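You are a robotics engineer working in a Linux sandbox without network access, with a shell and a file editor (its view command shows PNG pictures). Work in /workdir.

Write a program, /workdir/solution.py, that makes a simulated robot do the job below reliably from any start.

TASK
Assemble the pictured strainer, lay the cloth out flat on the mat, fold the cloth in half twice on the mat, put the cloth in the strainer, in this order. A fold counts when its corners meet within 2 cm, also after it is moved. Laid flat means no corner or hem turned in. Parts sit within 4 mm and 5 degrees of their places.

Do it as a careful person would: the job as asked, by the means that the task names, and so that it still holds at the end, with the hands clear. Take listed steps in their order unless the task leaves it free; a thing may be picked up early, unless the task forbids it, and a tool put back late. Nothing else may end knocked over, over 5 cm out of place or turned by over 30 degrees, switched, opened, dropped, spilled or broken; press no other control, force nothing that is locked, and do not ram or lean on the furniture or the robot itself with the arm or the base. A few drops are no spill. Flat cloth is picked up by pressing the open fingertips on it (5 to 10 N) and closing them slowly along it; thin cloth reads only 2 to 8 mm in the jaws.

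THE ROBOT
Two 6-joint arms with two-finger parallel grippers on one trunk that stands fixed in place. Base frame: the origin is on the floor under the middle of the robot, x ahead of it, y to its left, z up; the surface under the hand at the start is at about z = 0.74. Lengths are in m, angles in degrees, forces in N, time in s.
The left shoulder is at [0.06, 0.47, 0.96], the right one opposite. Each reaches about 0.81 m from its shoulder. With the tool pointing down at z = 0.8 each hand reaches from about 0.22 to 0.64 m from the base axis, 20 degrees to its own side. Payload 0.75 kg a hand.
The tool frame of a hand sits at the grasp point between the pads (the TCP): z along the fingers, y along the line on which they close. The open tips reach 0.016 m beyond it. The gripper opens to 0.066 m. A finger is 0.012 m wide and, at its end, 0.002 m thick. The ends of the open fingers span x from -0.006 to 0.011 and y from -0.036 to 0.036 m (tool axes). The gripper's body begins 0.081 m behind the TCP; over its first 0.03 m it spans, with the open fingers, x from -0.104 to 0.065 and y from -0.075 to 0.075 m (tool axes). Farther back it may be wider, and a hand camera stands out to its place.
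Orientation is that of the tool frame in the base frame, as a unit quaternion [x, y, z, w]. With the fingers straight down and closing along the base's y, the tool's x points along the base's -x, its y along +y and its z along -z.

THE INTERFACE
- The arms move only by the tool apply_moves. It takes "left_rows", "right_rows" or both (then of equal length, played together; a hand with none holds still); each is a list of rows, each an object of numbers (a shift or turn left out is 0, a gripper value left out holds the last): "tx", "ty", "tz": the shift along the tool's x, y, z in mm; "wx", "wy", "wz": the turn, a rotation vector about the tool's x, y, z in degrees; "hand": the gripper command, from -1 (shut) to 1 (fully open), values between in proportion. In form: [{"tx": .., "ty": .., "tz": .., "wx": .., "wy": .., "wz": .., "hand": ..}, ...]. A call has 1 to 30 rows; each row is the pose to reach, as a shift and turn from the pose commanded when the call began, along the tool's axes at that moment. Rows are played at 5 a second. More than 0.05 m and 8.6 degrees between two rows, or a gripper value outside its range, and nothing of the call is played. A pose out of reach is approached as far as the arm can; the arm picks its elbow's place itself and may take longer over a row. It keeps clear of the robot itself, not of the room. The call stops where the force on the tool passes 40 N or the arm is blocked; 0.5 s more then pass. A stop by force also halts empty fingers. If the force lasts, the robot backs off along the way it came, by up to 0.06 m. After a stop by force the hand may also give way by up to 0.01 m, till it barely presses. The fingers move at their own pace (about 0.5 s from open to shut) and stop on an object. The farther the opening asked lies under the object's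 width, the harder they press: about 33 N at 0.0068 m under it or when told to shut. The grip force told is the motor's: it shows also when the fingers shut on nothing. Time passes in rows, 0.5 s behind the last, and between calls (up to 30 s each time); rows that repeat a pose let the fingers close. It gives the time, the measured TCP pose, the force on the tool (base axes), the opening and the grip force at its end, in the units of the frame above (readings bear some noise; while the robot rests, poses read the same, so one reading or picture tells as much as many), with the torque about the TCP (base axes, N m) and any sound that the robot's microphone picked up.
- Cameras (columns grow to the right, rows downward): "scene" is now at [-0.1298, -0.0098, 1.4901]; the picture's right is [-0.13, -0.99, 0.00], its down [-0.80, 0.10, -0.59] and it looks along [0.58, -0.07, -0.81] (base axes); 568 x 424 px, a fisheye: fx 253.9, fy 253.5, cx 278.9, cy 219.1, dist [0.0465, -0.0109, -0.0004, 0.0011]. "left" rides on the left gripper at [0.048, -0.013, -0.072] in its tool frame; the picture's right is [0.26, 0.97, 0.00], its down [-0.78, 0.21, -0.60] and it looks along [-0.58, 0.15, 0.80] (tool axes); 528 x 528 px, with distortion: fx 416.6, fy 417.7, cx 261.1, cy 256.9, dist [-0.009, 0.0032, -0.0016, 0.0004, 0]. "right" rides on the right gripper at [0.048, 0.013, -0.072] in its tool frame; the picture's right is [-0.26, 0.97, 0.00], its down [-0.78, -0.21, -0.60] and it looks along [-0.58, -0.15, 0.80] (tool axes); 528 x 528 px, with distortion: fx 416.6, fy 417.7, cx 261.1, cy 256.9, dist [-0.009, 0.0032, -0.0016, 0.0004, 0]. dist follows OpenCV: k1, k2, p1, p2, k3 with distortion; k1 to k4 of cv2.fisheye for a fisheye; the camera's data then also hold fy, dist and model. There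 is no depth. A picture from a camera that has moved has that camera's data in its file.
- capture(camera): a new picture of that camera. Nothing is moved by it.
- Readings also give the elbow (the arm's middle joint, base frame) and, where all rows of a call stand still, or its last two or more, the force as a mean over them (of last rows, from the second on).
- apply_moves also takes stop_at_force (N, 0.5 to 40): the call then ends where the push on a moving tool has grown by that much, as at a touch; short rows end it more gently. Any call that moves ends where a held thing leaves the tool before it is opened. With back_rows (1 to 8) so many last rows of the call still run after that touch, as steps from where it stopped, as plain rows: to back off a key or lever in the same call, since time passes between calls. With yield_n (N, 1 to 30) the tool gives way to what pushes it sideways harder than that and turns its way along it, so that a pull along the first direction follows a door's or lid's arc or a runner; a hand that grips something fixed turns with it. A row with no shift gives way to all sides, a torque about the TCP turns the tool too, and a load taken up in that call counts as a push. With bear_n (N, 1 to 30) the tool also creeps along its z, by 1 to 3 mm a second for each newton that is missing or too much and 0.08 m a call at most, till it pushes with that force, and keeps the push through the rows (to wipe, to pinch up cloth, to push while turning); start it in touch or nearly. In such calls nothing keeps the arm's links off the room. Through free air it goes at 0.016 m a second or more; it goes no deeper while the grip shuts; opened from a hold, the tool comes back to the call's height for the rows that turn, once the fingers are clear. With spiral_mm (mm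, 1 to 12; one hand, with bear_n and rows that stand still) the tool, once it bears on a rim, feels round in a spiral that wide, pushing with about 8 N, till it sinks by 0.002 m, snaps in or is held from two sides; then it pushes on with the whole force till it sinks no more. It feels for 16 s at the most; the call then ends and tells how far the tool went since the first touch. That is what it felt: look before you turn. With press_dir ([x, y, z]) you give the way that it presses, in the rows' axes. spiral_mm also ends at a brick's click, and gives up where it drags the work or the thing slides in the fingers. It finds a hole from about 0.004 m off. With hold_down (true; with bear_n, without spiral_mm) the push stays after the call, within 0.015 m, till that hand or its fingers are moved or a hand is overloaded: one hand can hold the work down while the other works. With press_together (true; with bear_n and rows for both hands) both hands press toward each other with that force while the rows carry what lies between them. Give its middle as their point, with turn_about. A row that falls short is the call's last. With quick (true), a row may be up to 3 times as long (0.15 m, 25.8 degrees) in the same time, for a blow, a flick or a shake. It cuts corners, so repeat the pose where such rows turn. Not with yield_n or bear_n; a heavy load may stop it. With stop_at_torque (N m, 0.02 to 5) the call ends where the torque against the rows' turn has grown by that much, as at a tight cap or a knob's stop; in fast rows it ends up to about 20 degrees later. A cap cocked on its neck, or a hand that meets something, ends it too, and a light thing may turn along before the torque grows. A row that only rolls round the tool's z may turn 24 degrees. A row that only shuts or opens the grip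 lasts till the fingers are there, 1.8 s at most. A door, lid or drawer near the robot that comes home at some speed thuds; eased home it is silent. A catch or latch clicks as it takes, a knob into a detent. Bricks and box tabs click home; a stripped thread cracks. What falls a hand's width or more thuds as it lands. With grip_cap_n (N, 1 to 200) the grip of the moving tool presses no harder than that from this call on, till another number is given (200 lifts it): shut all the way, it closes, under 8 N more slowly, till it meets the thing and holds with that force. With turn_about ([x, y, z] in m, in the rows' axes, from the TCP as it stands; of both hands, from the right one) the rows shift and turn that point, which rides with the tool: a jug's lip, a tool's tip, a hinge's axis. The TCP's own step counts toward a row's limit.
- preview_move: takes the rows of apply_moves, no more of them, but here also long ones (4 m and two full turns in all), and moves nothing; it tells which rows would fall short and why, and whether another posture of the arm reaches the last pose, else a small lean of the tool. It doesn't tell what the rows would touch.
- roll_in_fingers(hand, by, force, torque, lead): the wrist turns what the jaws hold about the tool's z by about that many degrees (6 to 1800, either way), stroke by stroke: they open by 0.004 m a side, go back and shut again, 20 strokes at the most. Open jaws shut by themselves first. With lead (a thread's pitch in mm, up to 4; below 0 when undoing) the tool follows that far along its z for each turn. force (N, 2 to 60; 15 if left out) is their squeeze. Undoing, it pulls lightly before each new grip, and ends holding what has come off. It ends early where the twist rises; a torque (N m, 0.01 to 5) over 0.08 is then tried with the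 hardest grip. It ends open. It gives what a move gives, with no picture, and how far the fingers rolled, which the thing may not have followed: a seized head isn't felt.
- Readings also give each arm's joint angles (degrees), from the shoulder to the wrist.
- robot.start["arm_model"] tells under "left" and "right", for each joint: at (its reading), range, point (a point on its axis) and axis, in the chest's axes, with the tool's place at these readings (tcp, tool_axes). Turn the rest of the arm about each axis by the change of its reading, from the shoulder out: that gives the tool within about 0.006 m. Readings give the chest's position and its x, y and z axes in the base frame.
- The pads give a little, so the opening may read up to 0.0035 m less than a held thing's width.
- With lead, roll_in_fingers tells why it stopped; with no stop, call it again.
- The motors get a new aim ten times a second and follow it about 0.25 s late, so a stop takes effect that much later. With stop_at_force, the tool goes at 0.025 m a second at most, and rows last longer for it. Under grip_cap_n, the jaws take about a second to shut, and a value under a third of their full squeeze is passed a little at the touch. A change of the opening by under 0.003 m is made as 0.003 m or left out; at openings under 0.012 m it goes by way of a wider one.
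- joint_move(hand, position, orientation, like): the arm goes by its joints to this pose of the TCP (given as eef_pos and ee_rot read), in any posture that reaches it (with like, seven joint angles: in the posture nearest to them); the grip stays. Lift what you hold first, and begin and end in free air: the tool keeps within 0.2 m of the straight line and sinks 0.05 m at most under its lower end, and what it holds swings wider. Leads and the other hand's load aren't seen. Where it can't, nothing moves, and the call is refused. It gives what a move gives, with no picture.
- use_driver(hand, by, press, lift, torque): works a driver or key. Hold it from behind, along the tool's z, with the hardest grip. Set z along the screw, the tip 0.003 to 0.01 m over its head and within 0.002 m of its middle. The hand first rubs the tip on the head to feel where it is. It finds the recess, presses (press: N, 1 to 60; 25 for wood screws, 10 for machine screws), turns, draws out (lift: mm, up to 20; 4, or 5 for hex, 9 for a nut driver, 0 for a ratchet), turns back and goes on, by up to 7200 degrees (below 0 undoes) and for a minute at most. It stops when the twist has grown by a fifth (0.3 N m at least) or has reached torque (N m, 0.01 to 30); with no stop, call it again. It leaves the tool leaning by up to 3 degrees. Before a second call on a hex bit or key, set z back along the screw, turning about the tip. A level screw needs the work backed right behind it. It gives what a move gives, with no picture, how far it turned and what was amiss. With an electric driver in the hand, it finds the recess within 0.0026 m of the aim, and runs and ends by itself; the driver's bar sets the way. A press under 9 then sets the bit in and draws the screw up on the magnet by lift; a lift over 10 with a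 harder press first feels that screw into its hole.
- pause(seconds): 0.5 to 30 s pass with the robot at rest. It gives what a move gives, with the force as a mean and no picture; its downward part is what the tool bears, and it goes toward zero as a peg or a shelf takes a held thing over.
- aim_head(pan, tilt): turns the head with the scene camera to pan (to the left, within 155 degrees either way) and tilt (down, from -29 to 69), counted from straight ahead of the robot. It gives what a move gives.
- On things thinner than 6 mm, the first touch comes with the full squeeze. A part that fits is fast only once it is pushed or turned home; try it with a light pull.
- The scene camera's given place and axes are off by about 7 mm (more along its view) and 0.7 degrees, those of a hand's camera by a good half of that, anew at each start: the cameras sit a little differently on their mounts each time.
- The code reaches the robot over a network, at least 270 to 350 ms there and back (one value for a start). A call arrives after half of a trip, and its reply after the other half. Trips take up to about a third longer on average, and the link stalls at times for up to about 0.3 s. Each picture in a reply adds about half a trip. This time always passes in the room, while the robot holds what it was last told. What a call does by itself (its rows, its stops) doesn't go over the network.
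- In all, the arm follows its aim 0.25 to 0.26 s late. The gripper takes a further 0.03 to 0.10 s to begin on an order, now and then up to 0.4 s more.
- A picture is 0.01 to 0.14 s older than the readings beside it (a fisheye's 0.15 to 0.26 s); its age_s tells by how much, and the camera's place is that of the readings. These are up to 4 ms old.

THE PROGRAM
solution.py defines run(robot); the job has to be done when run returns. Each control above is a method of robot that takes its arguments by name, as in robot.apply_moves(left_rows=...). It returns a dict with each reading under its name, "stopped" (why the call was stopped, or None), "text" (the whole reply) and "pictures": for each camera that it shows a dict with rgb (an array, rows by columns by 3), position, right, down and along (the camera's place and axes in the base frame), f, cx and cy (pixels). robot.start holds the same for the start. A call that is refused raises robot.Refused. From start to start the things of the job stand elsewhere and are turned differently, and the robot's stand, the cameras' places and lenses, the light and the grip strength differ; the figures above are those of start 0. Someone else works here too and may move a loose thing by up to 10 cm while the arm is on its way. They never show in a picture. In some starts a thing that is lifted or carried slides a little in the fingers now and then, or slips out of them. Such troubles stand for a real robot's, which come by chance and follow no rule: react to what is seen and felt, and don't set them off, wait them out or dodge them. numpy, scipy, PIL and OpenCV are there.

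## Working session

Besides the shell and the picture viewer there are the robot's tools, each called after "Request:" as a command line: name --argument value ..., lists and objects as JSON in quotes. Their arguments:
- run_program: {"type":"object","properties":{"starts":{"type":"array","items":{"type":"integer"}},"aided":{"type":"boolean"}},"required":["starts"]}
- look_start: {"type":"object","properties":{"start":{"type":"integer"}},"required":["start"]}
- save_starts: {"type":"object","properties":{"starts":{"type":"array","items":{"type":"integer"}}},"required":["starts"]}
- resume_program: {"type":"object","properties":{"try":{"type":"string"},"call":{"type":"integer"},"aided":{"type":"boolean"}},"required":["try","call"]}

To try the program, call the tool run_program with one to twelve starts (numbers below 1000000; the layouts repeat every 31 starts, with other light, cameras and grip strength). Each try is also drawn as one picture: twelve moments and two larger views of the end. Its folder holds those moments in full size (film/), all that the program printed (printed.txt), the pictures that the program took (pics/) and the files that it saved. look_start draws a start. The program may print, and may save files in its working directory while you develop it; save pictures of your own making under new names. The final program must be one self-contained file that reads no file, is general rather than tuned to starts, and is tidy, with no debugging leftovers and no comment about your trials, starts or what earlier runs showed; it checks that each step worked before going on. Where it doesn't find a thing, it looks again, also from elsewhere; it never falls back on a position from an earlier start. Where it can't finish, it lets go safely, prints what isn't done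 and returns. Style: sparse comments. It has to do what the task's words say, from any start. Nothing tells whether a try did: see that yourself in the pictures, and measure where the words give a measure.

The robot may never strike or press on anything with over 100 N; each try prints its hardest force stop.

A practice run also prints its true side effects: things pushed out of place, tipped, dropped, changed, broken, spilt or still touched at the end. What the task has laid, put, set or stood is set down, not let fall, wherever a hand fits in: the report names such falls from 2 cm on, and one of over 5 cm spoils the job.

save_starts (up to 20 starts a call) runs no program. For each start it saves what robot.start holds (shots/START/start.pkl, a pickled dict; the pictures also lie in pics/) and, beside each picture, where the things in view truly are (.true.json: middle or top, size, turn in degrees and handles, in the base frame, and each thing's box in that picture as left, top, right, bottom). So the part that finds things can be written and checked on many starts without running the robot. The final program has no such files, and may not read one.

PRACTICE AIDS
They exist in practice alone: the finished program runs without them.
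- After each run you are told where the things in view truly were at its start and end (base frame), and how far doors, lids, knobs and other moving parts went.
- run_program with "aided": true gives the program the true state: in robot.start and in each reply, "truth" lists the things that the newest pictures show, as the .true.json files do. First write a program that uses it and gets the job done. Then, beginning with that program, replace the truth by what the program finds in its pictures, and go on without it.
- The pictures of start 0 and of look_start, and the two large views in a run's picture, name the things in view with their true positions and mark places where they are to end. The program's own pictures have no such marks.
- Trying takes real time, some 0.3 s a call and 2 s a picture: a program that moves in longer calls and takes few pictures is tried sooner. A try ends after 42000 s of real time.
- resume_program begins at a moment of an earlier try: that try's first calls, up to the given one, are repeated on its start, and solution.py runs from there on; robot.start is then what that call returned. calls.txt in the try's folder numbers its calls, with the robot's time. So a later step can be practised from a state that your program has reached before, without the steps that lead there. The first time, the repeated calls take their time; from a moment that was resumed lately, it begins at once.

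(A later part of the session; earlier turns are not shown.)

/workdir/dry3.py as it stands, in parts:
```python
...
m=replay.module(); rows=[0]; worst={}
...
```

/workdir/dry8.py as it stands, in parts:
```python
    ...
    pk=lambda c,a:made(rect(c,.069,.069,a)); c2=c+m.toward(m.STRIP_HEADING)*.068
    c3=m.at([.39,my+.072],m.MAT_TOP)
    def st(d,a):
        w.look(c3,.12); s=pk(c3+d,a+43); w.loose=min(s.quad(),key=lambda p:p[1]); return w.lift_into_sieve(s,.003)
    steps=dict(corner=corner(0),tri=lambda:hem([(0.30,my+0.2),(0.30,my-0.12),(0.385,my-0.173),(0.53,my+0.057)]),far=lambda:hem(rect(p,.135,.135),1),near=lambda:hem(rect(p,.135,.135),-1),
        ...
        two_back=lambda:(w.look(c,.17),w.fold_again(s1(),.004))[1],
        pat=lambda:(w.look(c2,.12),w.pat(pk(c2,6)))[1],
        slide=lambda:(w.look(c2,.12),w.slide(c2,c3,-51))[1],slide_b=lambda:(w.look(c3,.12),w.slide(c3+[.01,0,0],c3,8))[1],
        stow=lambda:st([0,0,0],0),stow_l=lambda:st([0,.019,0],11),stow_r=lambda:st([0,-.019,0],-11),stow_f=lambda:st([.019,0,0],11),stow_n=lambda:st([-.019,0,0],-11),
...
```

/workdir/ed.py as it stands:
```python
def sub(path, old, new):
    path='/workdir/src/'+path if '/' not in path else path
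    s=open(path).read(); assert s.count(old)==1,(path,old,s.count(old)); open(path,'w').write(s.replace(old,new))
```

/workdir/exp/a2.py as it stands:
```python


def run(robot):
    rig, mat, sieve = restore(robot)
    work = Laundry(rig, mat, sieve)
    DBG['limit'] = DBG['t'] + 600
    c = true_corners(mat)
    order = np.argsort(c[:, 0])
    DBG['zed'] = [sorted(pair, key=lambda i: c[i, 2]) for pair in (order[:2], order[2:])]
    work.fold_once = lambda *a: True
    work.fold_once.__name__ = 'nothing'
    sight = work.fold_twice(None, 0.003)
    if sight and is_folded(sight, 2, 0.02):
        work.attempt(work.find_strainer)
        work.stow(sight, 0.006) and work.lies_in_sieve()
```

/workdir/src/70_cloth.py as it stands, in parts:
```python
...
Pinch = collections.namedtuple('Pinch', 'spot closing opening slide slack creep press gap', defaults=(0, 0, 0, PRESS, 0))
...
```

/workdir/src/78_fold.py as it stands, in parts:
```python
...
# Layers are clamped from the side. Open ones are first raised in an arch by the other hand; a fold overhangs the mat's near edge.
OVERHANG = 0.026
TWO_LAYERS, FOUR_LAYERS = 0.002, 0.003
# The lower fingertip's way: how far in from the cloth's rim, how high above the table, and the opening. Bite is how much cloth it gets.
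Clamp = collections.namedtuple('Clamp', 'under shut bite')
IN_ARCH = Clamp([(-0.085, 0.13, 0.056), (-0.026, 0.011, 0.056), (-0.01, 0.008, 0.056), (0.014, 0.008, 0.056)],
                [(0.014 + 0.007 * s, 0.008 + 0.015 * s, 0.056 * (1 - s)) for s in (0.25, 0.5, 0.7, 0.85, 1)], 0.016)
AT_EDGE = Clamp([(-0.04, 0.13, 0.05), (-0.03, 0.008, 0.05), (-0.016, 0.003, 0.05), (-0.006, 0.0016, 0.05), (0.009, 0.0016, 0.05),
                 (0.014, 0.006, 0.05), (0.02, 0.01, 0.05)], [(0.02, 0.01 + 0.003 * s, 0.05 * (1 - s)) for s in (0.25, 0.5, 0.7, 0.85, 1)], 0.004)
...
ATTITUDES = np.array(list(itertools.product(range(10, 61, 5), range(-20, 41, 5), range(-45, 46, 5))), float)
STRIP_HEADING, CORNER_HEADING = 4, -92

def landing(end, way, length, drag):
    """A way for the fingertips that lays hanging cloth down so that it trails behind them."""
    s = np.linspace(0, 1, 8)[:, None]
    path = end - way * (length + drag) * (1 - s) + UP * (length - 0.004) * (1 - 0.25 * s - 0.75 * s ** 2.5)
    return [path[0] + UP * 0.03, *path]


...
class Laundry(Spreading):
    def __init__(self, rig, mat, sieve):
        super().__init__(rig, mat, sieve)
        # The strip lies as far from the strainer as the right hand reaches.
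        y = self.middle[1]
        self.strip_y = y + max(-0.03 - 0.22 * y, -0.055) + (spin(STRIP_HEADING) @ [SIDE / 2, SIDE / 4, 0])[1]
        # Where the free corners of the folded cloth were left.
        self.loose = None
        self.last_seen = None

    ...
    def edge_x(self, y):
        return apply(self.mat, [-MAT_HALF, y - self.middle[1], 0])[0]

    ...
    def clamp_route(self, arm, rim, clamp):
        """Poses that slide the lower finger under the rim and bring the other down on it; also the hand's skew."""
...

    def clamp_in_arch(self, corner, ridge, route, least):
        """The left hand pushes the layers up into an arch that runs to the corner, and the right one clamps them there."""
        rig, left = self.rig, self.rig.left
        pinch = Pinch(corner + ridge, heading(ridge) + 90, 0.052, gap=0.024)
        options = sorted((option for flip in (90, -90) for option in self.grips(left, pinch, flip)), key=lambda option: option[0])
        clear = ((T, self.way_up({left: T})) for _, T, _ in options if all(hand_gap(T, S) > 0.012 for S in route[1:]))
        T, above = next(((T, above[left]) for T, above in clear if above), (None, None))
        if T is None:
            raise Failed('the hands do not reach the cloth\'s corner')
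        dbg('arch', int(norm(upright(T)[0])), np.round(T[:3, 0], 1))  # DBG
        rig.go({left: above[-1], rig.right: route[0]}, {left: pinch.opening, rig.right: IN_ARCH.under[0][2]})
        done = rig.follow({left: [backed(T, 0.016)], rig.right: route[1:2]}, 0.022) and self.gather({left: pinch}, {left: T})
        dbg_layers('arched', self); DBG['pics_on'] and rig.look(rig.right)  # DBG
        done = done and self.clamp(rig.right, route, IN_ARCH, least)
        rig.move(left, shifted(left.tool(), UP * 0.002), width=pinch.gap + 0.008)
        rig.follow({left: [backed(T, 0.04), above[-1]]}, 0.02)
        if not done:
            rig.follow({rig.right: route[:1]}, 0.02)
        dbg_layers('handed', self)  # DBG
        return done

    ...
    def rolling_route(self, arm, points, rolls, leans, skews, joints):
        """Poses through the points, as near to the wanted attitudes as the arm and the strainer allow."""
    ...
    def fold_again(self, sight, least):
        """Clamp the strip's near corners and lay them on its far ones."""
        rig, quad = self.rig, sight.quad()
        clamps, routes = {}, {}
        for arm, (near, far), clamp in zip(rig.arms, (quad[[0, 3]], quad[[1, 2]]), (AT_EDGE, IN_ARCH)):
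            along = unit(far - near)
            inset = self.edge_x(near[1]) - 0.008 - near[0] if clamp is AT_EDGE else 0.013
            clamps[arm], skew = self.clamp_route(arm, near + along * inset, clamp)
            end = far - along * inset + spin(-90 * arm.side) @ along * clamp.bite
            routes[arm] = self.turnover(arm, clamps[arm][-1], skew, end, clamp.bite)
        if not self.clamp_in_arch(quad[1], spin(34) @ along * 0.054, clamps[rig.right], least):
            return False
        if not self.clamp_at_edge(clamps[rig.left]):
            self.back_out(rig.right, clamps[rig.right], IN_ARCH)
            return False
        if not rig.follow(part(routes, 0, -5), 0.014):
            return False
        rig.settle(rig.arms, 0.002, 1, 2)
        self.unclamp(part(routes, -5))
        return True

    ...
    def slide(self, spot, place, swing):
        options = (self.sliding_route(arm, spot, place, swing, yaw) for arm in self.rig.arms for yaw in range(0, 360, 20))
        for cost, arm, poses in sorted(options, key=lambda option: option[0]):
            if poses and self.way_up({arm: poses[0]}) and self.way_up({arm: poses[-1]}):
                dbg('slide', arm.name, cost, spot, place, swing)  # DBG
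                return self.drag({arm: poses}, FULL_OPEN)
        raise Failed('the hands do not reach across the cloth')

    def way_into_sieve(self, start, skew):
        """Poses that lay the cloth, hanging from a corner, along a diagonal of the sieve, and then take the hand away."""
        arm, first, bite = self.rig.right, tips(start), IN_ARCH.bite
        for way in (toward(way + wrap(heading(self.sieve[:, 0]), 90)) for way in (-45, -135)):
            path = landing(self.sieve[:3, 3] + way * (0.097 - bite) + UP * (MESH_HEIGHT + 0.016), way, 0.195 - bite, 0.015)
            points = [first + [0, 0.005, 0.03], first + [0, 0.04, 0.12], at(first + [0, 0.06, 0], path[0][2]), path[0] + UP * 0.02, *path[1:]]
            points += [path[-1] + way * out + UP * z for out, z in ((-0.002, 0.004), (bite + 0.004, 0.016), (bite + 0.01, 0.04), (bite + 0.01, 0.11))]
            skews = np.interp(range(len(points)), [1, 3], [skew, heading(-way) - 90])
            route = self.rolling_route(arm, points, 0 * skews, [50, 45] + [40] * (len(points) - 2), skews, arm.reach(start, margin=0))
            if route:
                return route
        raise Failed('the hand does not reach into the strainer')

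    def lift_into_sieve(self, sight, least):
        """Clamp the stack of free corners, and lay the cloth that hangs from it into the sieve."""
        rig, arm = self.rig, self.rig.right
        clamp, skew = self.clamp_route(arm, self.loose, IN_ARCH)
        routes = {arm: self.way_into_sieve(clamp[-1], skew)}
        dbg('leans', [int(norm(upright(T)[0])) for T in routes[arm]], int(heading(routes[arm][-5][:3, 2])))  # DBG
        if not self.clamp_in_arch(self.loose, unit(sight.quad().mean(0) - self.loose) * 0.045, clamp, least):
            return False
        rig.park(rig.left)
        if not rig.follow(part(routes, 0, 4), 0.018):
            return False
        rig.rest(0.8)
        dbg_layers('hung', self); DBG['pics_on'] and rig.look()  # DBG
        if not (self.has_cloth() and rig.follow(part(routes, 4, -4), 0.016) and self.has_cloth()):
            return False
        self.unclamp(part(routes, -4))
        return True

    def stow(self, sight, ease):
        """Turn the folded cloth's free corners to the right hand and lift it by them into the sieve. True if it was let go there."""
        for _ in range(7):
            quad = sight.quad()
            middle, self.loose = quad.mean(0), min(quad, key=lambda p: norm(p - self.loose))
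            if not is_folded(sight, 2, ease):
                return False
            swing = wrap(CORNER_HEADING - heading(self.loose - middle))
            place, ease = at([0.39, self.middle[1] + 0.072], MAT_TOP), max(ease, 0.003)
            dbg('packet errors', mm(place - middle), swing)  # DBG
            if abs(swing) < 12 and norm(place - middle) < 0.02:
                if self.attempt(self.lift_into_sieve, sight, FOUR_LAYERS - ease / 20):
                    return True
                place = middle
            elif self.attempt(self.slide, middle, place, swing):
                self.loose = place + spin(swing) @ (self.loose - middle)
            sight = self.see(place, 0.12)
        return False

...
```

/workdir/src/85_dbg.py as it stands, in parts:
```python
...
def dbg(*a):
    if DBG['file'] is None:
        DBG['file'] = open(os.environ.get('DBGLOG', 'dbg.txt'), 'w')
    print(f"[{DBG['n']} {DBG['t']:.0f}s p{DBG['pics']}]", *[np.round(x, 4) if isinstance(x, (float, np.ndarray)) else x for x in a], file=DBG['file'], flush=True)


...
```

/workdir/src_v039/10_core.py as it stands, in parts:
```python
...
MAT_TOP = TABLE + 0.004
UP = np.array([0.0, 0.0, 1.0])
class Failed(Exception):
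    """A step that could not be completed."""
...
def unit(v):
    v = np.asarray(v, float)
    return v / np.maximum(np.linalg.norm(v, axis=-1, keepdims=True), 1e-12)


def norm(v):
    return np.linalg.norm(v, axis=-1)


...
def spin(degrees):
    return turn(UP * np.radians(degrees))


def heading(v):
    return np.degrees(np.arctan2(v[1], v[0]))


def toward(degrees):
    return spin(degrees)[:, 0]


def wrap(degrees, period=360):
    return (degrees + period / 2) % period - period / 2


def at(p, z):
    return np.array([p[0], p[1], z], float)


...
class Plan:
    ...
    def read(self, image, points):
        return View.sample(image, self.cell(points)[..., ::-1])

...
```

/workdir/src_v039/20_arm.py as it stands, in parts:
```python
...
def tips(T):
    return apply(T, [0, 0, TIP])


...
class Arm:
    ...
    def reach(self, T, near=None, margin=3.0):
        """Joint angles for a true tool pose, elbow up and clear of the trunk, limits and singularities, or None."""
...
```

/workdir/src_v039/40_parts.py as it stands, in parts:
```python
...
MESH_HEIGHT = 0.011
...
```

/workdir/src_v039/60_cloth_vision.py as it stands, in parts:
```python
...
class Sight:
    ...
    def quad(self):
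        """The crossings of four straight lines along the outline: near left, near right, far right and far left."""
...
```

View /workdir/v/a.png

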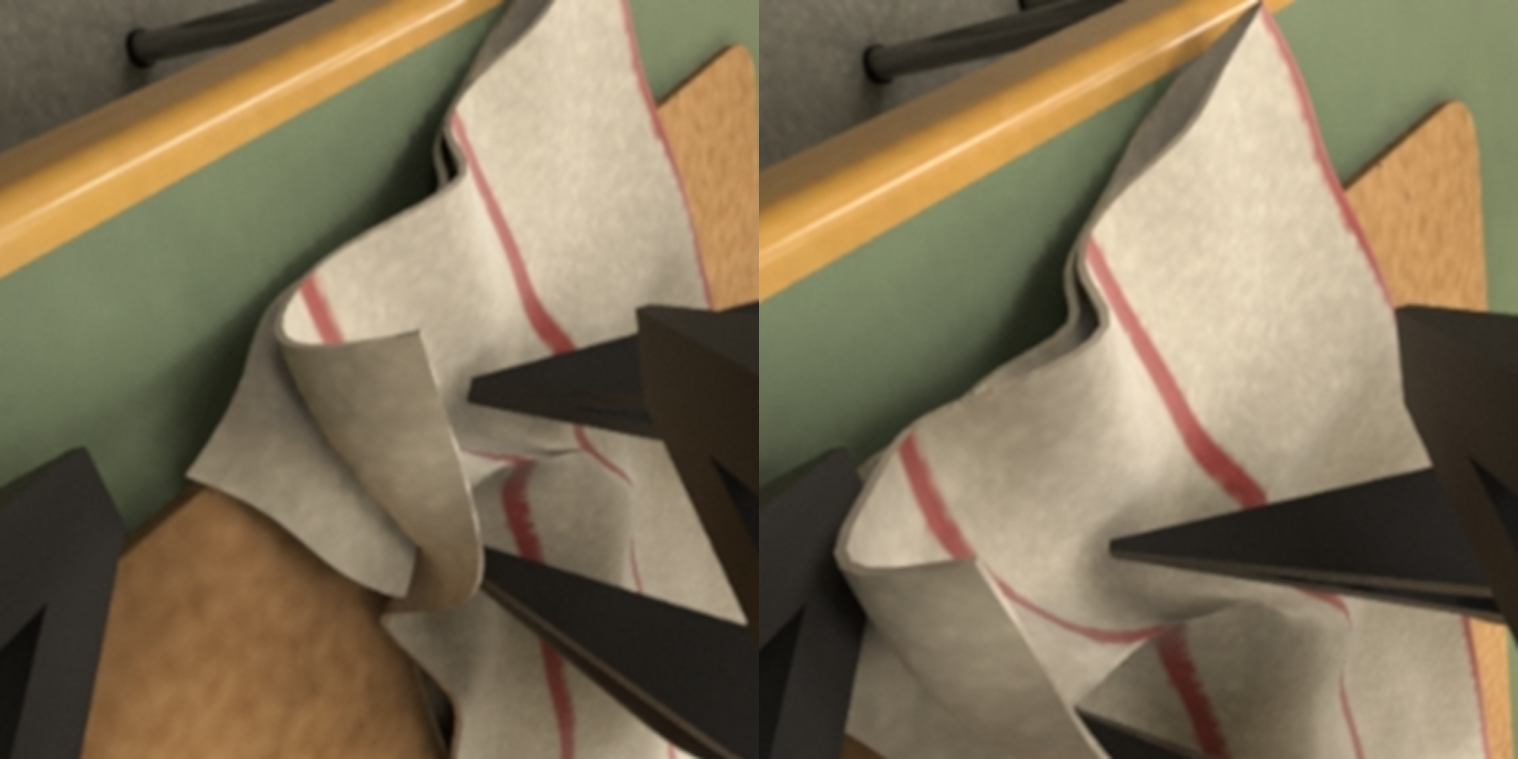

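```bash
cd /workdir && python3 - <<'E'
from ed import sub
f='78_fold.py'
sub(f,"OVERHANG = 0.026","OVERHANG = 0.011")
sub(f,"STRIP_HEADING, CORNER_HEADING = 4, -92","STRIP_HEADING, CORNER_HEADING = 10, -40")
sub(f,"(-0.01, 0.008, 0.056), (0.014, 0.008, 0.056)],\n                [(0.014 + 0.007 * s, 0.008 + 0.015 * s, 0.056 * (1 - s)) for s in (0.25, 0.5, 0.7, 0.85, 1)], 0.016)",
"(-0.008, 0.007, 0.056), (0.018, 0.007, 0.056)],\n                [(0.018 + 0.006 * s, 0.007 + 0.015 * s, 0.056 * (1 - s)) for s in (0.25, 0.5, 0.7, 0.85, 1)], 0.017)")
sub(f,"max(-0.03 - 0.22 * y, -0.055)","(-0.045 - 0.18 * y)")
sub(f,'''    def clamp_in_arch(self, corner, ridge, route, least):
        """The left hand pushes the layers up into an arch that runs to the corner, and the right one clamps them there."""
        rig, left = self.rig, self.rig.left
        pinch = Pinch(corner + ridge, heading(ridge) + 90, 0.052, gap=0.024)''','''    def clamp_in_arch(self, corner, inward, route, least):
        """The left hand pushes the layers up into an arch that runs to the corner, and the right one clamps them there."""
        rig, left = self.rig, self.rig.left
        pinch = Pinch(corner + inward * 0.043, heading(inward) + 90, 0.054, gap=0.025)''')
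sub(f,"if clamp is AT_EDGE else 0.013","if clamp is AT_EDGE else ENTRY + inside")
sub(f,"        clamps, routes = {}, {}\n","        clamps, routes = {}, {}\n        inside = max(0, self.edge_x(quad[1][1]) - 0.008 - (quad[1] + unit(quad[0] - quad[1]) * 0.05)[0])\n")
sub(f,"self.clamp_in_arch(quad[1], spin(34) @ along * 0.054,","self.clamp_in_arch(quad[1] + along * inside, spin(45) @ along,")
sub(f,"TWO_LAYERS, FOUR","ENTRY = 0.02\nTWO_LAYERS, FOUR")
s=open('src/'+f).read()
def rep(a,b,new):
    global s
    i=s.index(a); j=s.index(b,i); s=s[:i]+new+s[j:]
rep("    def way_into_sieve(","        dbg('leans'",'''    def way_into_sieve(self, start, skew):
        """Poses that lay the cloth, hanging from its far right corner, along a diagonal of the sieve, and then take the hand away."""
        arm, first, bite = self.rig.right, tips(start), IN_ARCH.bite
        way = toward(-45 + wrap(heading(self.sieve[:, 0]), 90))
        path = landing(self.sieve[:3, 3] + way * 0.065 + UP * (MESH_HEIGHT + 0.016), way, 0.168, 0.015)
        points = [first + [-0.005, 0.005, 0.03], first + [-0.03, 0.03, 0.12], at(first + [-0.05, 0.04, 0], path[0][2]), path[0] + UP * 0.02, *path[1:]]
        points += [path[-1] + (0, y, z) for y, z in ((0.002, 0.004), (-bite - 0.004, 0.016), (-bite - 0.01, 0.04), (-bite - 0.01, 0.11))]
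        skews = np.interp(range(len(points)), [1, 3], [skew, 5])
        route = self.rolling_route(arm, points, 0 * skews, [50, 45] + [40] * (len(points) - 2), skews, arm.reach(start, margin=0))
        if not route:
            raise Failed('the hand does not reach into the strainer')
        return route

    def lift_into_sieve(self, sight, least):
        """Clamp the stack of free corners, and lay the cloth that hangs from it into the sieve."""
        rig, arm, inward = self.rig, self.rig.right, unit(sight.quad().mean(0) - self.loose)
        clamp, skew = self.clamp_route(arm, self.loose + spin(45) @ inward * ENTRY, IN_ARCH)
        routes = {arm: self.way_into_sieve(clamp[-1], skew)}
''')
s=s.replace("self.clamp_in_arch(self.loose, unit(sight.quad().mean(0) - self.loose) * 0.045, clamp, least)","self.clamp_in_arch(self.loose, inward, clamp, least)")
s=s.replace("at([0.39, self.middle[1] + 0.072], MAT_TOP)","at([0.38, self.middle[1] + 0.04], MAT_TOP)")
s=s.replace("if abs(swing) < 12 and norm(place - middle) < 0.02:","if abs(swing) < 12 and norm(place - middle) < 0.025:")
open('src/'+f,'w').write(s)
s=open('dry8.py').read()
s=s.replace("c3=m.at([.39,my+.072]","c3=m.at([.38,my+.04]").replace("s=pk(c3+d,a+43); w.loose=min(s.quad(),key=lambda p:p[1])","s=pk(c3+d,a+5); w.loose=min(s.quad(),key=lambda p:p[1]-p[0])").replace("w.slide(c2,c3,-51)","w.slide(c2,c3,-5)").replace("pk(c2,6)","pk(c2,10)")
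open('dry8.py','w').write(s)
E
python3 build.py exp/a2.py 037_start4:384 037_start7:393 037_start15:341 037_start0:423 037_start13:530 && python3 dry8.py two stow slide pat 2>&1 | cut -c1-200 | grep -v True; grep -E "=====|clamp |turnover|arch |leans|no side" /tmp/dbg.txt | sed 's/\[0 0s p0\] //' | tr '\n' ';' | sed 's/=====/\n/g' | cut -c1-260
```

```text
-0.05 two_r2 FAILED the hands do not reach the cloth's corner rows 24 cpu 0.5 {'jump': 0.094, 'gap': 0.008}
-0.05 two_back False rows 70 cpu 0.6 {'jump': 0.143, 'gap': 0.013}
-0.05 stow_r FAILED the hands do not reach the cloth's corner rows 15 cpu 0.4 {'jump': 0.101, 'gap': 0.391}
-0.05 stow_n FAILED the hands do not reach the cloth's corner rows 15 cpu 0.4 {'jump': 0.101, 'gap': 0.391}
0 two_r FAILED the hands do not reach the cloth's corner rows 28 cpu 0.5 {'jump': 0.111, 'gap': 0.033}
0 two_r2 FAILED the hands do not reach the cloth's corner rows 1 cpu 0.5 {'jump': 0.0, 'gap': 0.033}
0 two_back False rows 68 cpu 0.6 {'jump': 0.098, 'gap': 0.013}
0 stow_r FAILED the hands do not reach the cloth's corner rows 16 cpu 0.4 {'jump': 0.093, 'gap': 0.316}
0 stow_n FAILED the hands do not reach the cloth's corner rows 16 cpu 0.3 {'jump': 0.093, 'gap': 0.316}
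0.05 two FAILED the hands do not reach the cloth's corner rows 14 cpu 0.6 {'jump': 0.102, 'gap': 0.025}
0.05 two_l FAILED the hands do not reach the cloth's corner rows 1 cpu 0.6 {'jump': 0.0, 'gap': 0.025}
0.05 two_r FAILED the hands do not reach the cloth's corner rows 1 cpu 0.5 {'jump': 0.0, 'gap': 0.025}
0.05 two_r2 FAILED the hands do not reach the cloth's corner rows 1 cpu 0.6 {'jump': 0.0, 'gap': 0.025}
0.05 two_back FAILED the hands do not reach the cloth's corner rows 1 cpu 0.6 {'jump': 0.0, 'gap': 0.025}
0.05 stow FAILED the hands do not reach the cloth's corner rows 9 cpu 0.4 {'jump': 0.206, 'gap': 0.447}
0.05 stow_r FAILED the hands do not reach the cloth's corner rows 14 cpu 0.4 {'jump': 0.206, 'gap': 0.316}
0.05 stow_n FAILED the hands do not reach the cloth's corner rows 14 cpu 0.3 {'jump': 0.206, 'gap': 0.316}
0.1 two FAILED the hands do not reach the cloth's corner rows 16 cpu 1.2 {'jump': 0.091, 'gap': 0.043}
0.1 two_l FAILED the hands do not reach across the cloth rows 1 cpu 1.6 {'jump': 0.0, 'gap': 0.043}
0.1 two_r FAILED the hands do not reach the cloth's corner rows 1 cpu 0.6 {'jump': 0.0, 'gap': 0.043}
0.1 two_r2 FAILED the hands do not reach the cloth's rim rows 1 cpu 0.3 {'jump': 0.0, 'gap': 0.043}
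0.1 two_back FAILED the hands do not reach the cloth's corner rows 1 cpu 1.2 {'jump': 0.0, 'gap': 0.043}
0.1 stow FAILED the hands do not reach the cloth's corner rows 10 cpu 0.3 {'jump': 0.108, 'gap': 0.497}
0.1 stow_l FAILED the hands do not reach the cloth's rim rows 4 cpu 0.3 {'jump': 0.085, 'gap': 0.497}
0.1 stow_r FAILED the hands do not reach the cloth's corner rows 4 cpu 0.3 {'jump': 0.085, 'gap': 0.497}
0.1 stow_f FAILED the hands do not reach the cloth's rim rows 4 cpu 0.3 {'jump': 0.085, 'gap': 0.497}
0.1 stow_n FAILED the hands do not reach the cloth's corner rows 4 cpu 0.3 {'jump': 0.085, 'gap': 0.497}

 -0.05 two;clamp left 55 5 [0.2759 0.029  0.7546];turnover left 180 -95 50;clamp right 55 0 [ 0.3069 -0.0594  0.7636];turnover right 180 95 50;arch 40 [ 0.4  0.6 -0.6];
 -0.05 two_l;clamp left 55 5 [0.2758 0.031  0.7546];turnover left 180 -95 50;clamp right 55 0 [ 0.3176 -0.0543  0.7636];turnover right 180 88 50;arch 40 [ 0.4  0.7 -0.6];
 -0.05 two_r;clamp left 55 5 [0.276  0.0264 0.7546];turnover left 180 -95 50;clamp right 55 0 [ 0.3029 -0.063   0.7636];turnover right 180 95 50;arch 40 [ 0.5  0.6 -0.6];
 -0.05 two_r2;clamp left 55 5 [0.2757 0.0114 0.7546];turnover left 180 -95 50;clamp right 40 0 [ 0.3084 -0.0757  0.7633];turnover right 180 95 50;
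 -0.05 two_back;clamp left 55 5 [0.2759 0.029  0.7546];turnover left 180 -95 50;clamp right 55 0 [ 0.3069 -0.0594  0.7636];turnover right 180 95 50;arch 40 [ 0.4  0.6 -0.6];
 -0.05 pat;
 -0.05 slide;
 -0.05 slide_b;
 -0.05 stow;clamp right 55 0 [ 0.4348 -0.0496  0.7636];leans [50, 45, 40, 40, 40, 40, 40, 40, 40, 40, 40, 29, 35, 40, 40, 40] 95;arch 40 [-0.6  0.5 -0.6];
 -0.05 stow_l;clamp right 55 0 [ 0.4455 -0.0184  0.7636];leans [50, 45, 40, 40, 40, 40, 40, 40, 40, 40, 40, 29, 35, 40, 40, 40] 95;arch 43 [-0.6  0.3 -0.7];
 -0.05 stow_r;clamp right 50 20 [ 0.4204 -0.0776  0.7635];leans [50, 45, 40, 40, 40, 40, 40, 40, 40, 40, 40, 29, 35, 40, 40, 40] 95;
 -0.05 stow_f;clamp right 55 0 [ 0.4645 -0.0374  0.7636];leans [50, 45, 40, 40, 40, 40, 40, 40, 40, 40, 40, 29, 35, 40, 40, 40] 95;arch 44 [-0.6  0.3 -0.7];
 -0.05 stow_n;clamp right 55 0 [ 0.4019 -0.0587  0.7636];leans [50, 45, 40, 40, 40, 40, 40, 40, 40, 40, 40, 29, 35, 40, 40, 40] 95;
 0 two;clamp left 55 5 [0.276  0.07   0.7546];turnover left 180 -95 50;clamp right 50 10 [ 0.3068 -0.0183  0.7635];turnover right 180 90 54;arch 44 [-0.4 -0.6  0.7];
 0 two_l;clamp left 55 5 [0.2759 0.072  0.7546];turnover left 180 -95 50;clamp right 55 0 [ 0.3177 -0.0133  0.7636];turnover right 180 83 55;arch 40 [ 0.4  0.7 -0.6];
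 0 two_r;clamp left 55 5 [0.2761 0.0674 0.7546];turnover left 180 -95 50;clamp right 45 5 [ 0.3029 -0.0217  0.7634];turnover right 180 95 50;
 0 two_r2;clamp left 55 5 [0.2758 0.0524 0.7546];turnover left 180 -95 50;clamp right 40 5 [ 0.3084 -0.0347  0.7633];turnover right 180 88 50;
 0 two_back;clamp left 55 5 [0.276  0.07   0.7546];turnover left 180 -95 50;clamp right 50 10 [ 0.3068 -0.0183  0.7635];turnover right 180 90 54;arch 44 [-0.4 -0.6  0.7];
 0 pat;
 0 slide;
 0 slide_b;
 0 stow;clamp right 55 0 [0.4348 0.0004 0.7636];leans [50, 45, 40, 40, 40, 40, 40, 40, 40, 40, 40, 29, 35, 40, 40, 40] 95;arch 40 [-0.6  0.5 -0.6];
 0 stow_l;clamp right 55 0 [0.4455 0.0316 0.7636];leans [50, 45, 40, 40, 40, 40, 40, 40, 40, 40, 40, 29, 35, 40, 40, 40] 95;arch 44 [-0.6  0.3 -0.7];
 0 stow_r;clamp right 50 20 [ 0.4204 -0.0276  0.7635];leans [50, 45, 40, 40, 40, 40, 40, 40, 40, 40, 40, 29, 35, 40, 40, 40] 95;
 0 stow_f;clamp right 55 0 [0.4645 0.0126 0.7636];leans [50, 45, 40, 40, 40, 40, 40, 40, 40, 40, 40, 29, 35, 40, 40, 40] 95;arch 44 [-0.6  0.3 -0.7];
 0 stow_n;clamp right 55 0 [ 0.4019 -0.0087  0.7636];leans [50, 45, 40, 40, 40, 40, 40, 40, 40, 40, 40, 29, 35, 40, 40, 40] 95;
 0.05 two;clamp left 55 0 [0.2762 0.111  0.7546];turnover left 180 -95 50;clamp right 40 0 [0.3071 0.0229 0.7633];turnover right 180 77 55;
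 0.05 two_l;clamp left 55 0 [0.2761 0.113  0.7546];turnover left 180 -95 50;clamp right 40 0 [0.3178 0.0281 0.7633];turnover right 180 71 56;
 0.05 two_r;clamp left 55 0 [0.2763 0.1084 0.7546];turnover left 180 -95 50;clamp right 40 5 [0.3029 0.0194 0.7633];turnover right 180 90 54;
 0.05 two_r2;clamp left 55 5 [0.276  0.0934 0.7546];turnover left 180 -95 50;clamp right 40 10 [0.3084 0.0063 0.7633];turnover right 180 82 55;
 0.05 two_back;clamp left 55 0 [0.2762 0.111  0.7546];turnover left 180 -95 50;clamp right 40 0 [0.3071 0.0229 0.7633];turnover right 180 77 55;
 0.05 pat;
 0.05 slide;
 0.05 slide_b;
 0.05 stow;clamp right 55 0 [0.4348 0.0504 0.7636];leans [50, 45, 40, 40, 40, 40, 40, 40, 40, 40, 40, 29, 35, 40, 40, 40] 95;
 0.05 stow_l;clamp right 55 0 [0.4455 0.0816 0.7636];leans [50, 45, 45, 40, 40, 40, 40, 40, 40, 40, 40, 29, 35, 40, 40, 40] 95;arch 44 [-0.6  0.3 -0.7];
 0.05 stow_r;clamp right 50 20 [0.4204 0.0224 0.7635];leans [50, 45, 40, 40, 40, 40, 40, 40, 40, 40, 40, 29, 35, 40, 40, 40] 95;
 0.05 stow_f;clamp right 55 0 [0.4645 0.0626 0.7636];leans [50, 45, 40, 42, 40, 40, 40, 40, 40, 40, 40, 29, 35, 40, 40, 40] 95;arch 44 [-0.6  0.3 -0.7];
 0.05 stow_n;clamp right 55 0 [0.4019 0.0413 0.7636];leans [50, 45, 40, 40, 40, 40, 40, 40, 40, 40, 40, 29, 35, 40, 40, 40] 95;
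 0.1 two;clamp left 55 0 [0.2763 0.152  0.7546];turnover left 180 -95 50;clamp right 40 5 [0.3071 0.0639 0.7633];no side pose right [0.5351 0.0962 0.76  ] 180.0;turnover right 165 65 55;
 0.1 two_l;clamp left 55 0 [0.2762 0.154  0.7546];turnover left 180 -95 50;clamp right 40 0 [0.3179 0.0691 0.7633];no side pose right [0.5413 0.1148 0.76  ] 180.0;no side pose right [0.5413 0.1148 0.76  ] 165.0;no side pose right [0.5413 0.1148 0.76  ] 150.0; 
 0.1 two_r;clamp left 55 0 [0.2764 0.1494 0.7546];turnover left 180 -95 50;clamp right 40 5 [0.3031 0.0604 0.7633];turnover right 180 77 55;
 0.1 two_r2;clamp left 55 0 [0.2762 0.1344 0.7546];turnover left 180 -95 50;
 0.1 two_back;clamp left 55 0 [0.2763 0.152  0.7546];turnover left 180 -95 50;clamp right 40 5 [0.3071 0.0639 0.7633];no side pose right [0.5351 0.0962 0.76  ] 180.0;turnover right 165 65 55;
 0.1 pat;
 0.1 slide;
 0.1 slide_b;
 0.1 stow;clamp right 55 0 [0.4348 0.1004 0.7636];leans [50, 45, 45, 40, 40, 40, 40, 40, 40, 40, 40, 29, 35, 40, 40, 40] 95;
 0.1 stow_l;
 0.1 stow_r;clamp right 50 20 [0.4204 0.0724 0.7635];leans [50, 45, 40, 40, 40, 40, 40, 40, 40, 40, 40, 29, 35, 40, 40, 40] 95;
 0.1 stow_f;
 0.1 stow_n;clamp right 55 0 [0.4019 0.0913 0.7636];leans [50, 45, 40, 40, 40, 40, 40, 40, 40, 40, 40, 29, 35, 40, 40, 40] 95;
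```

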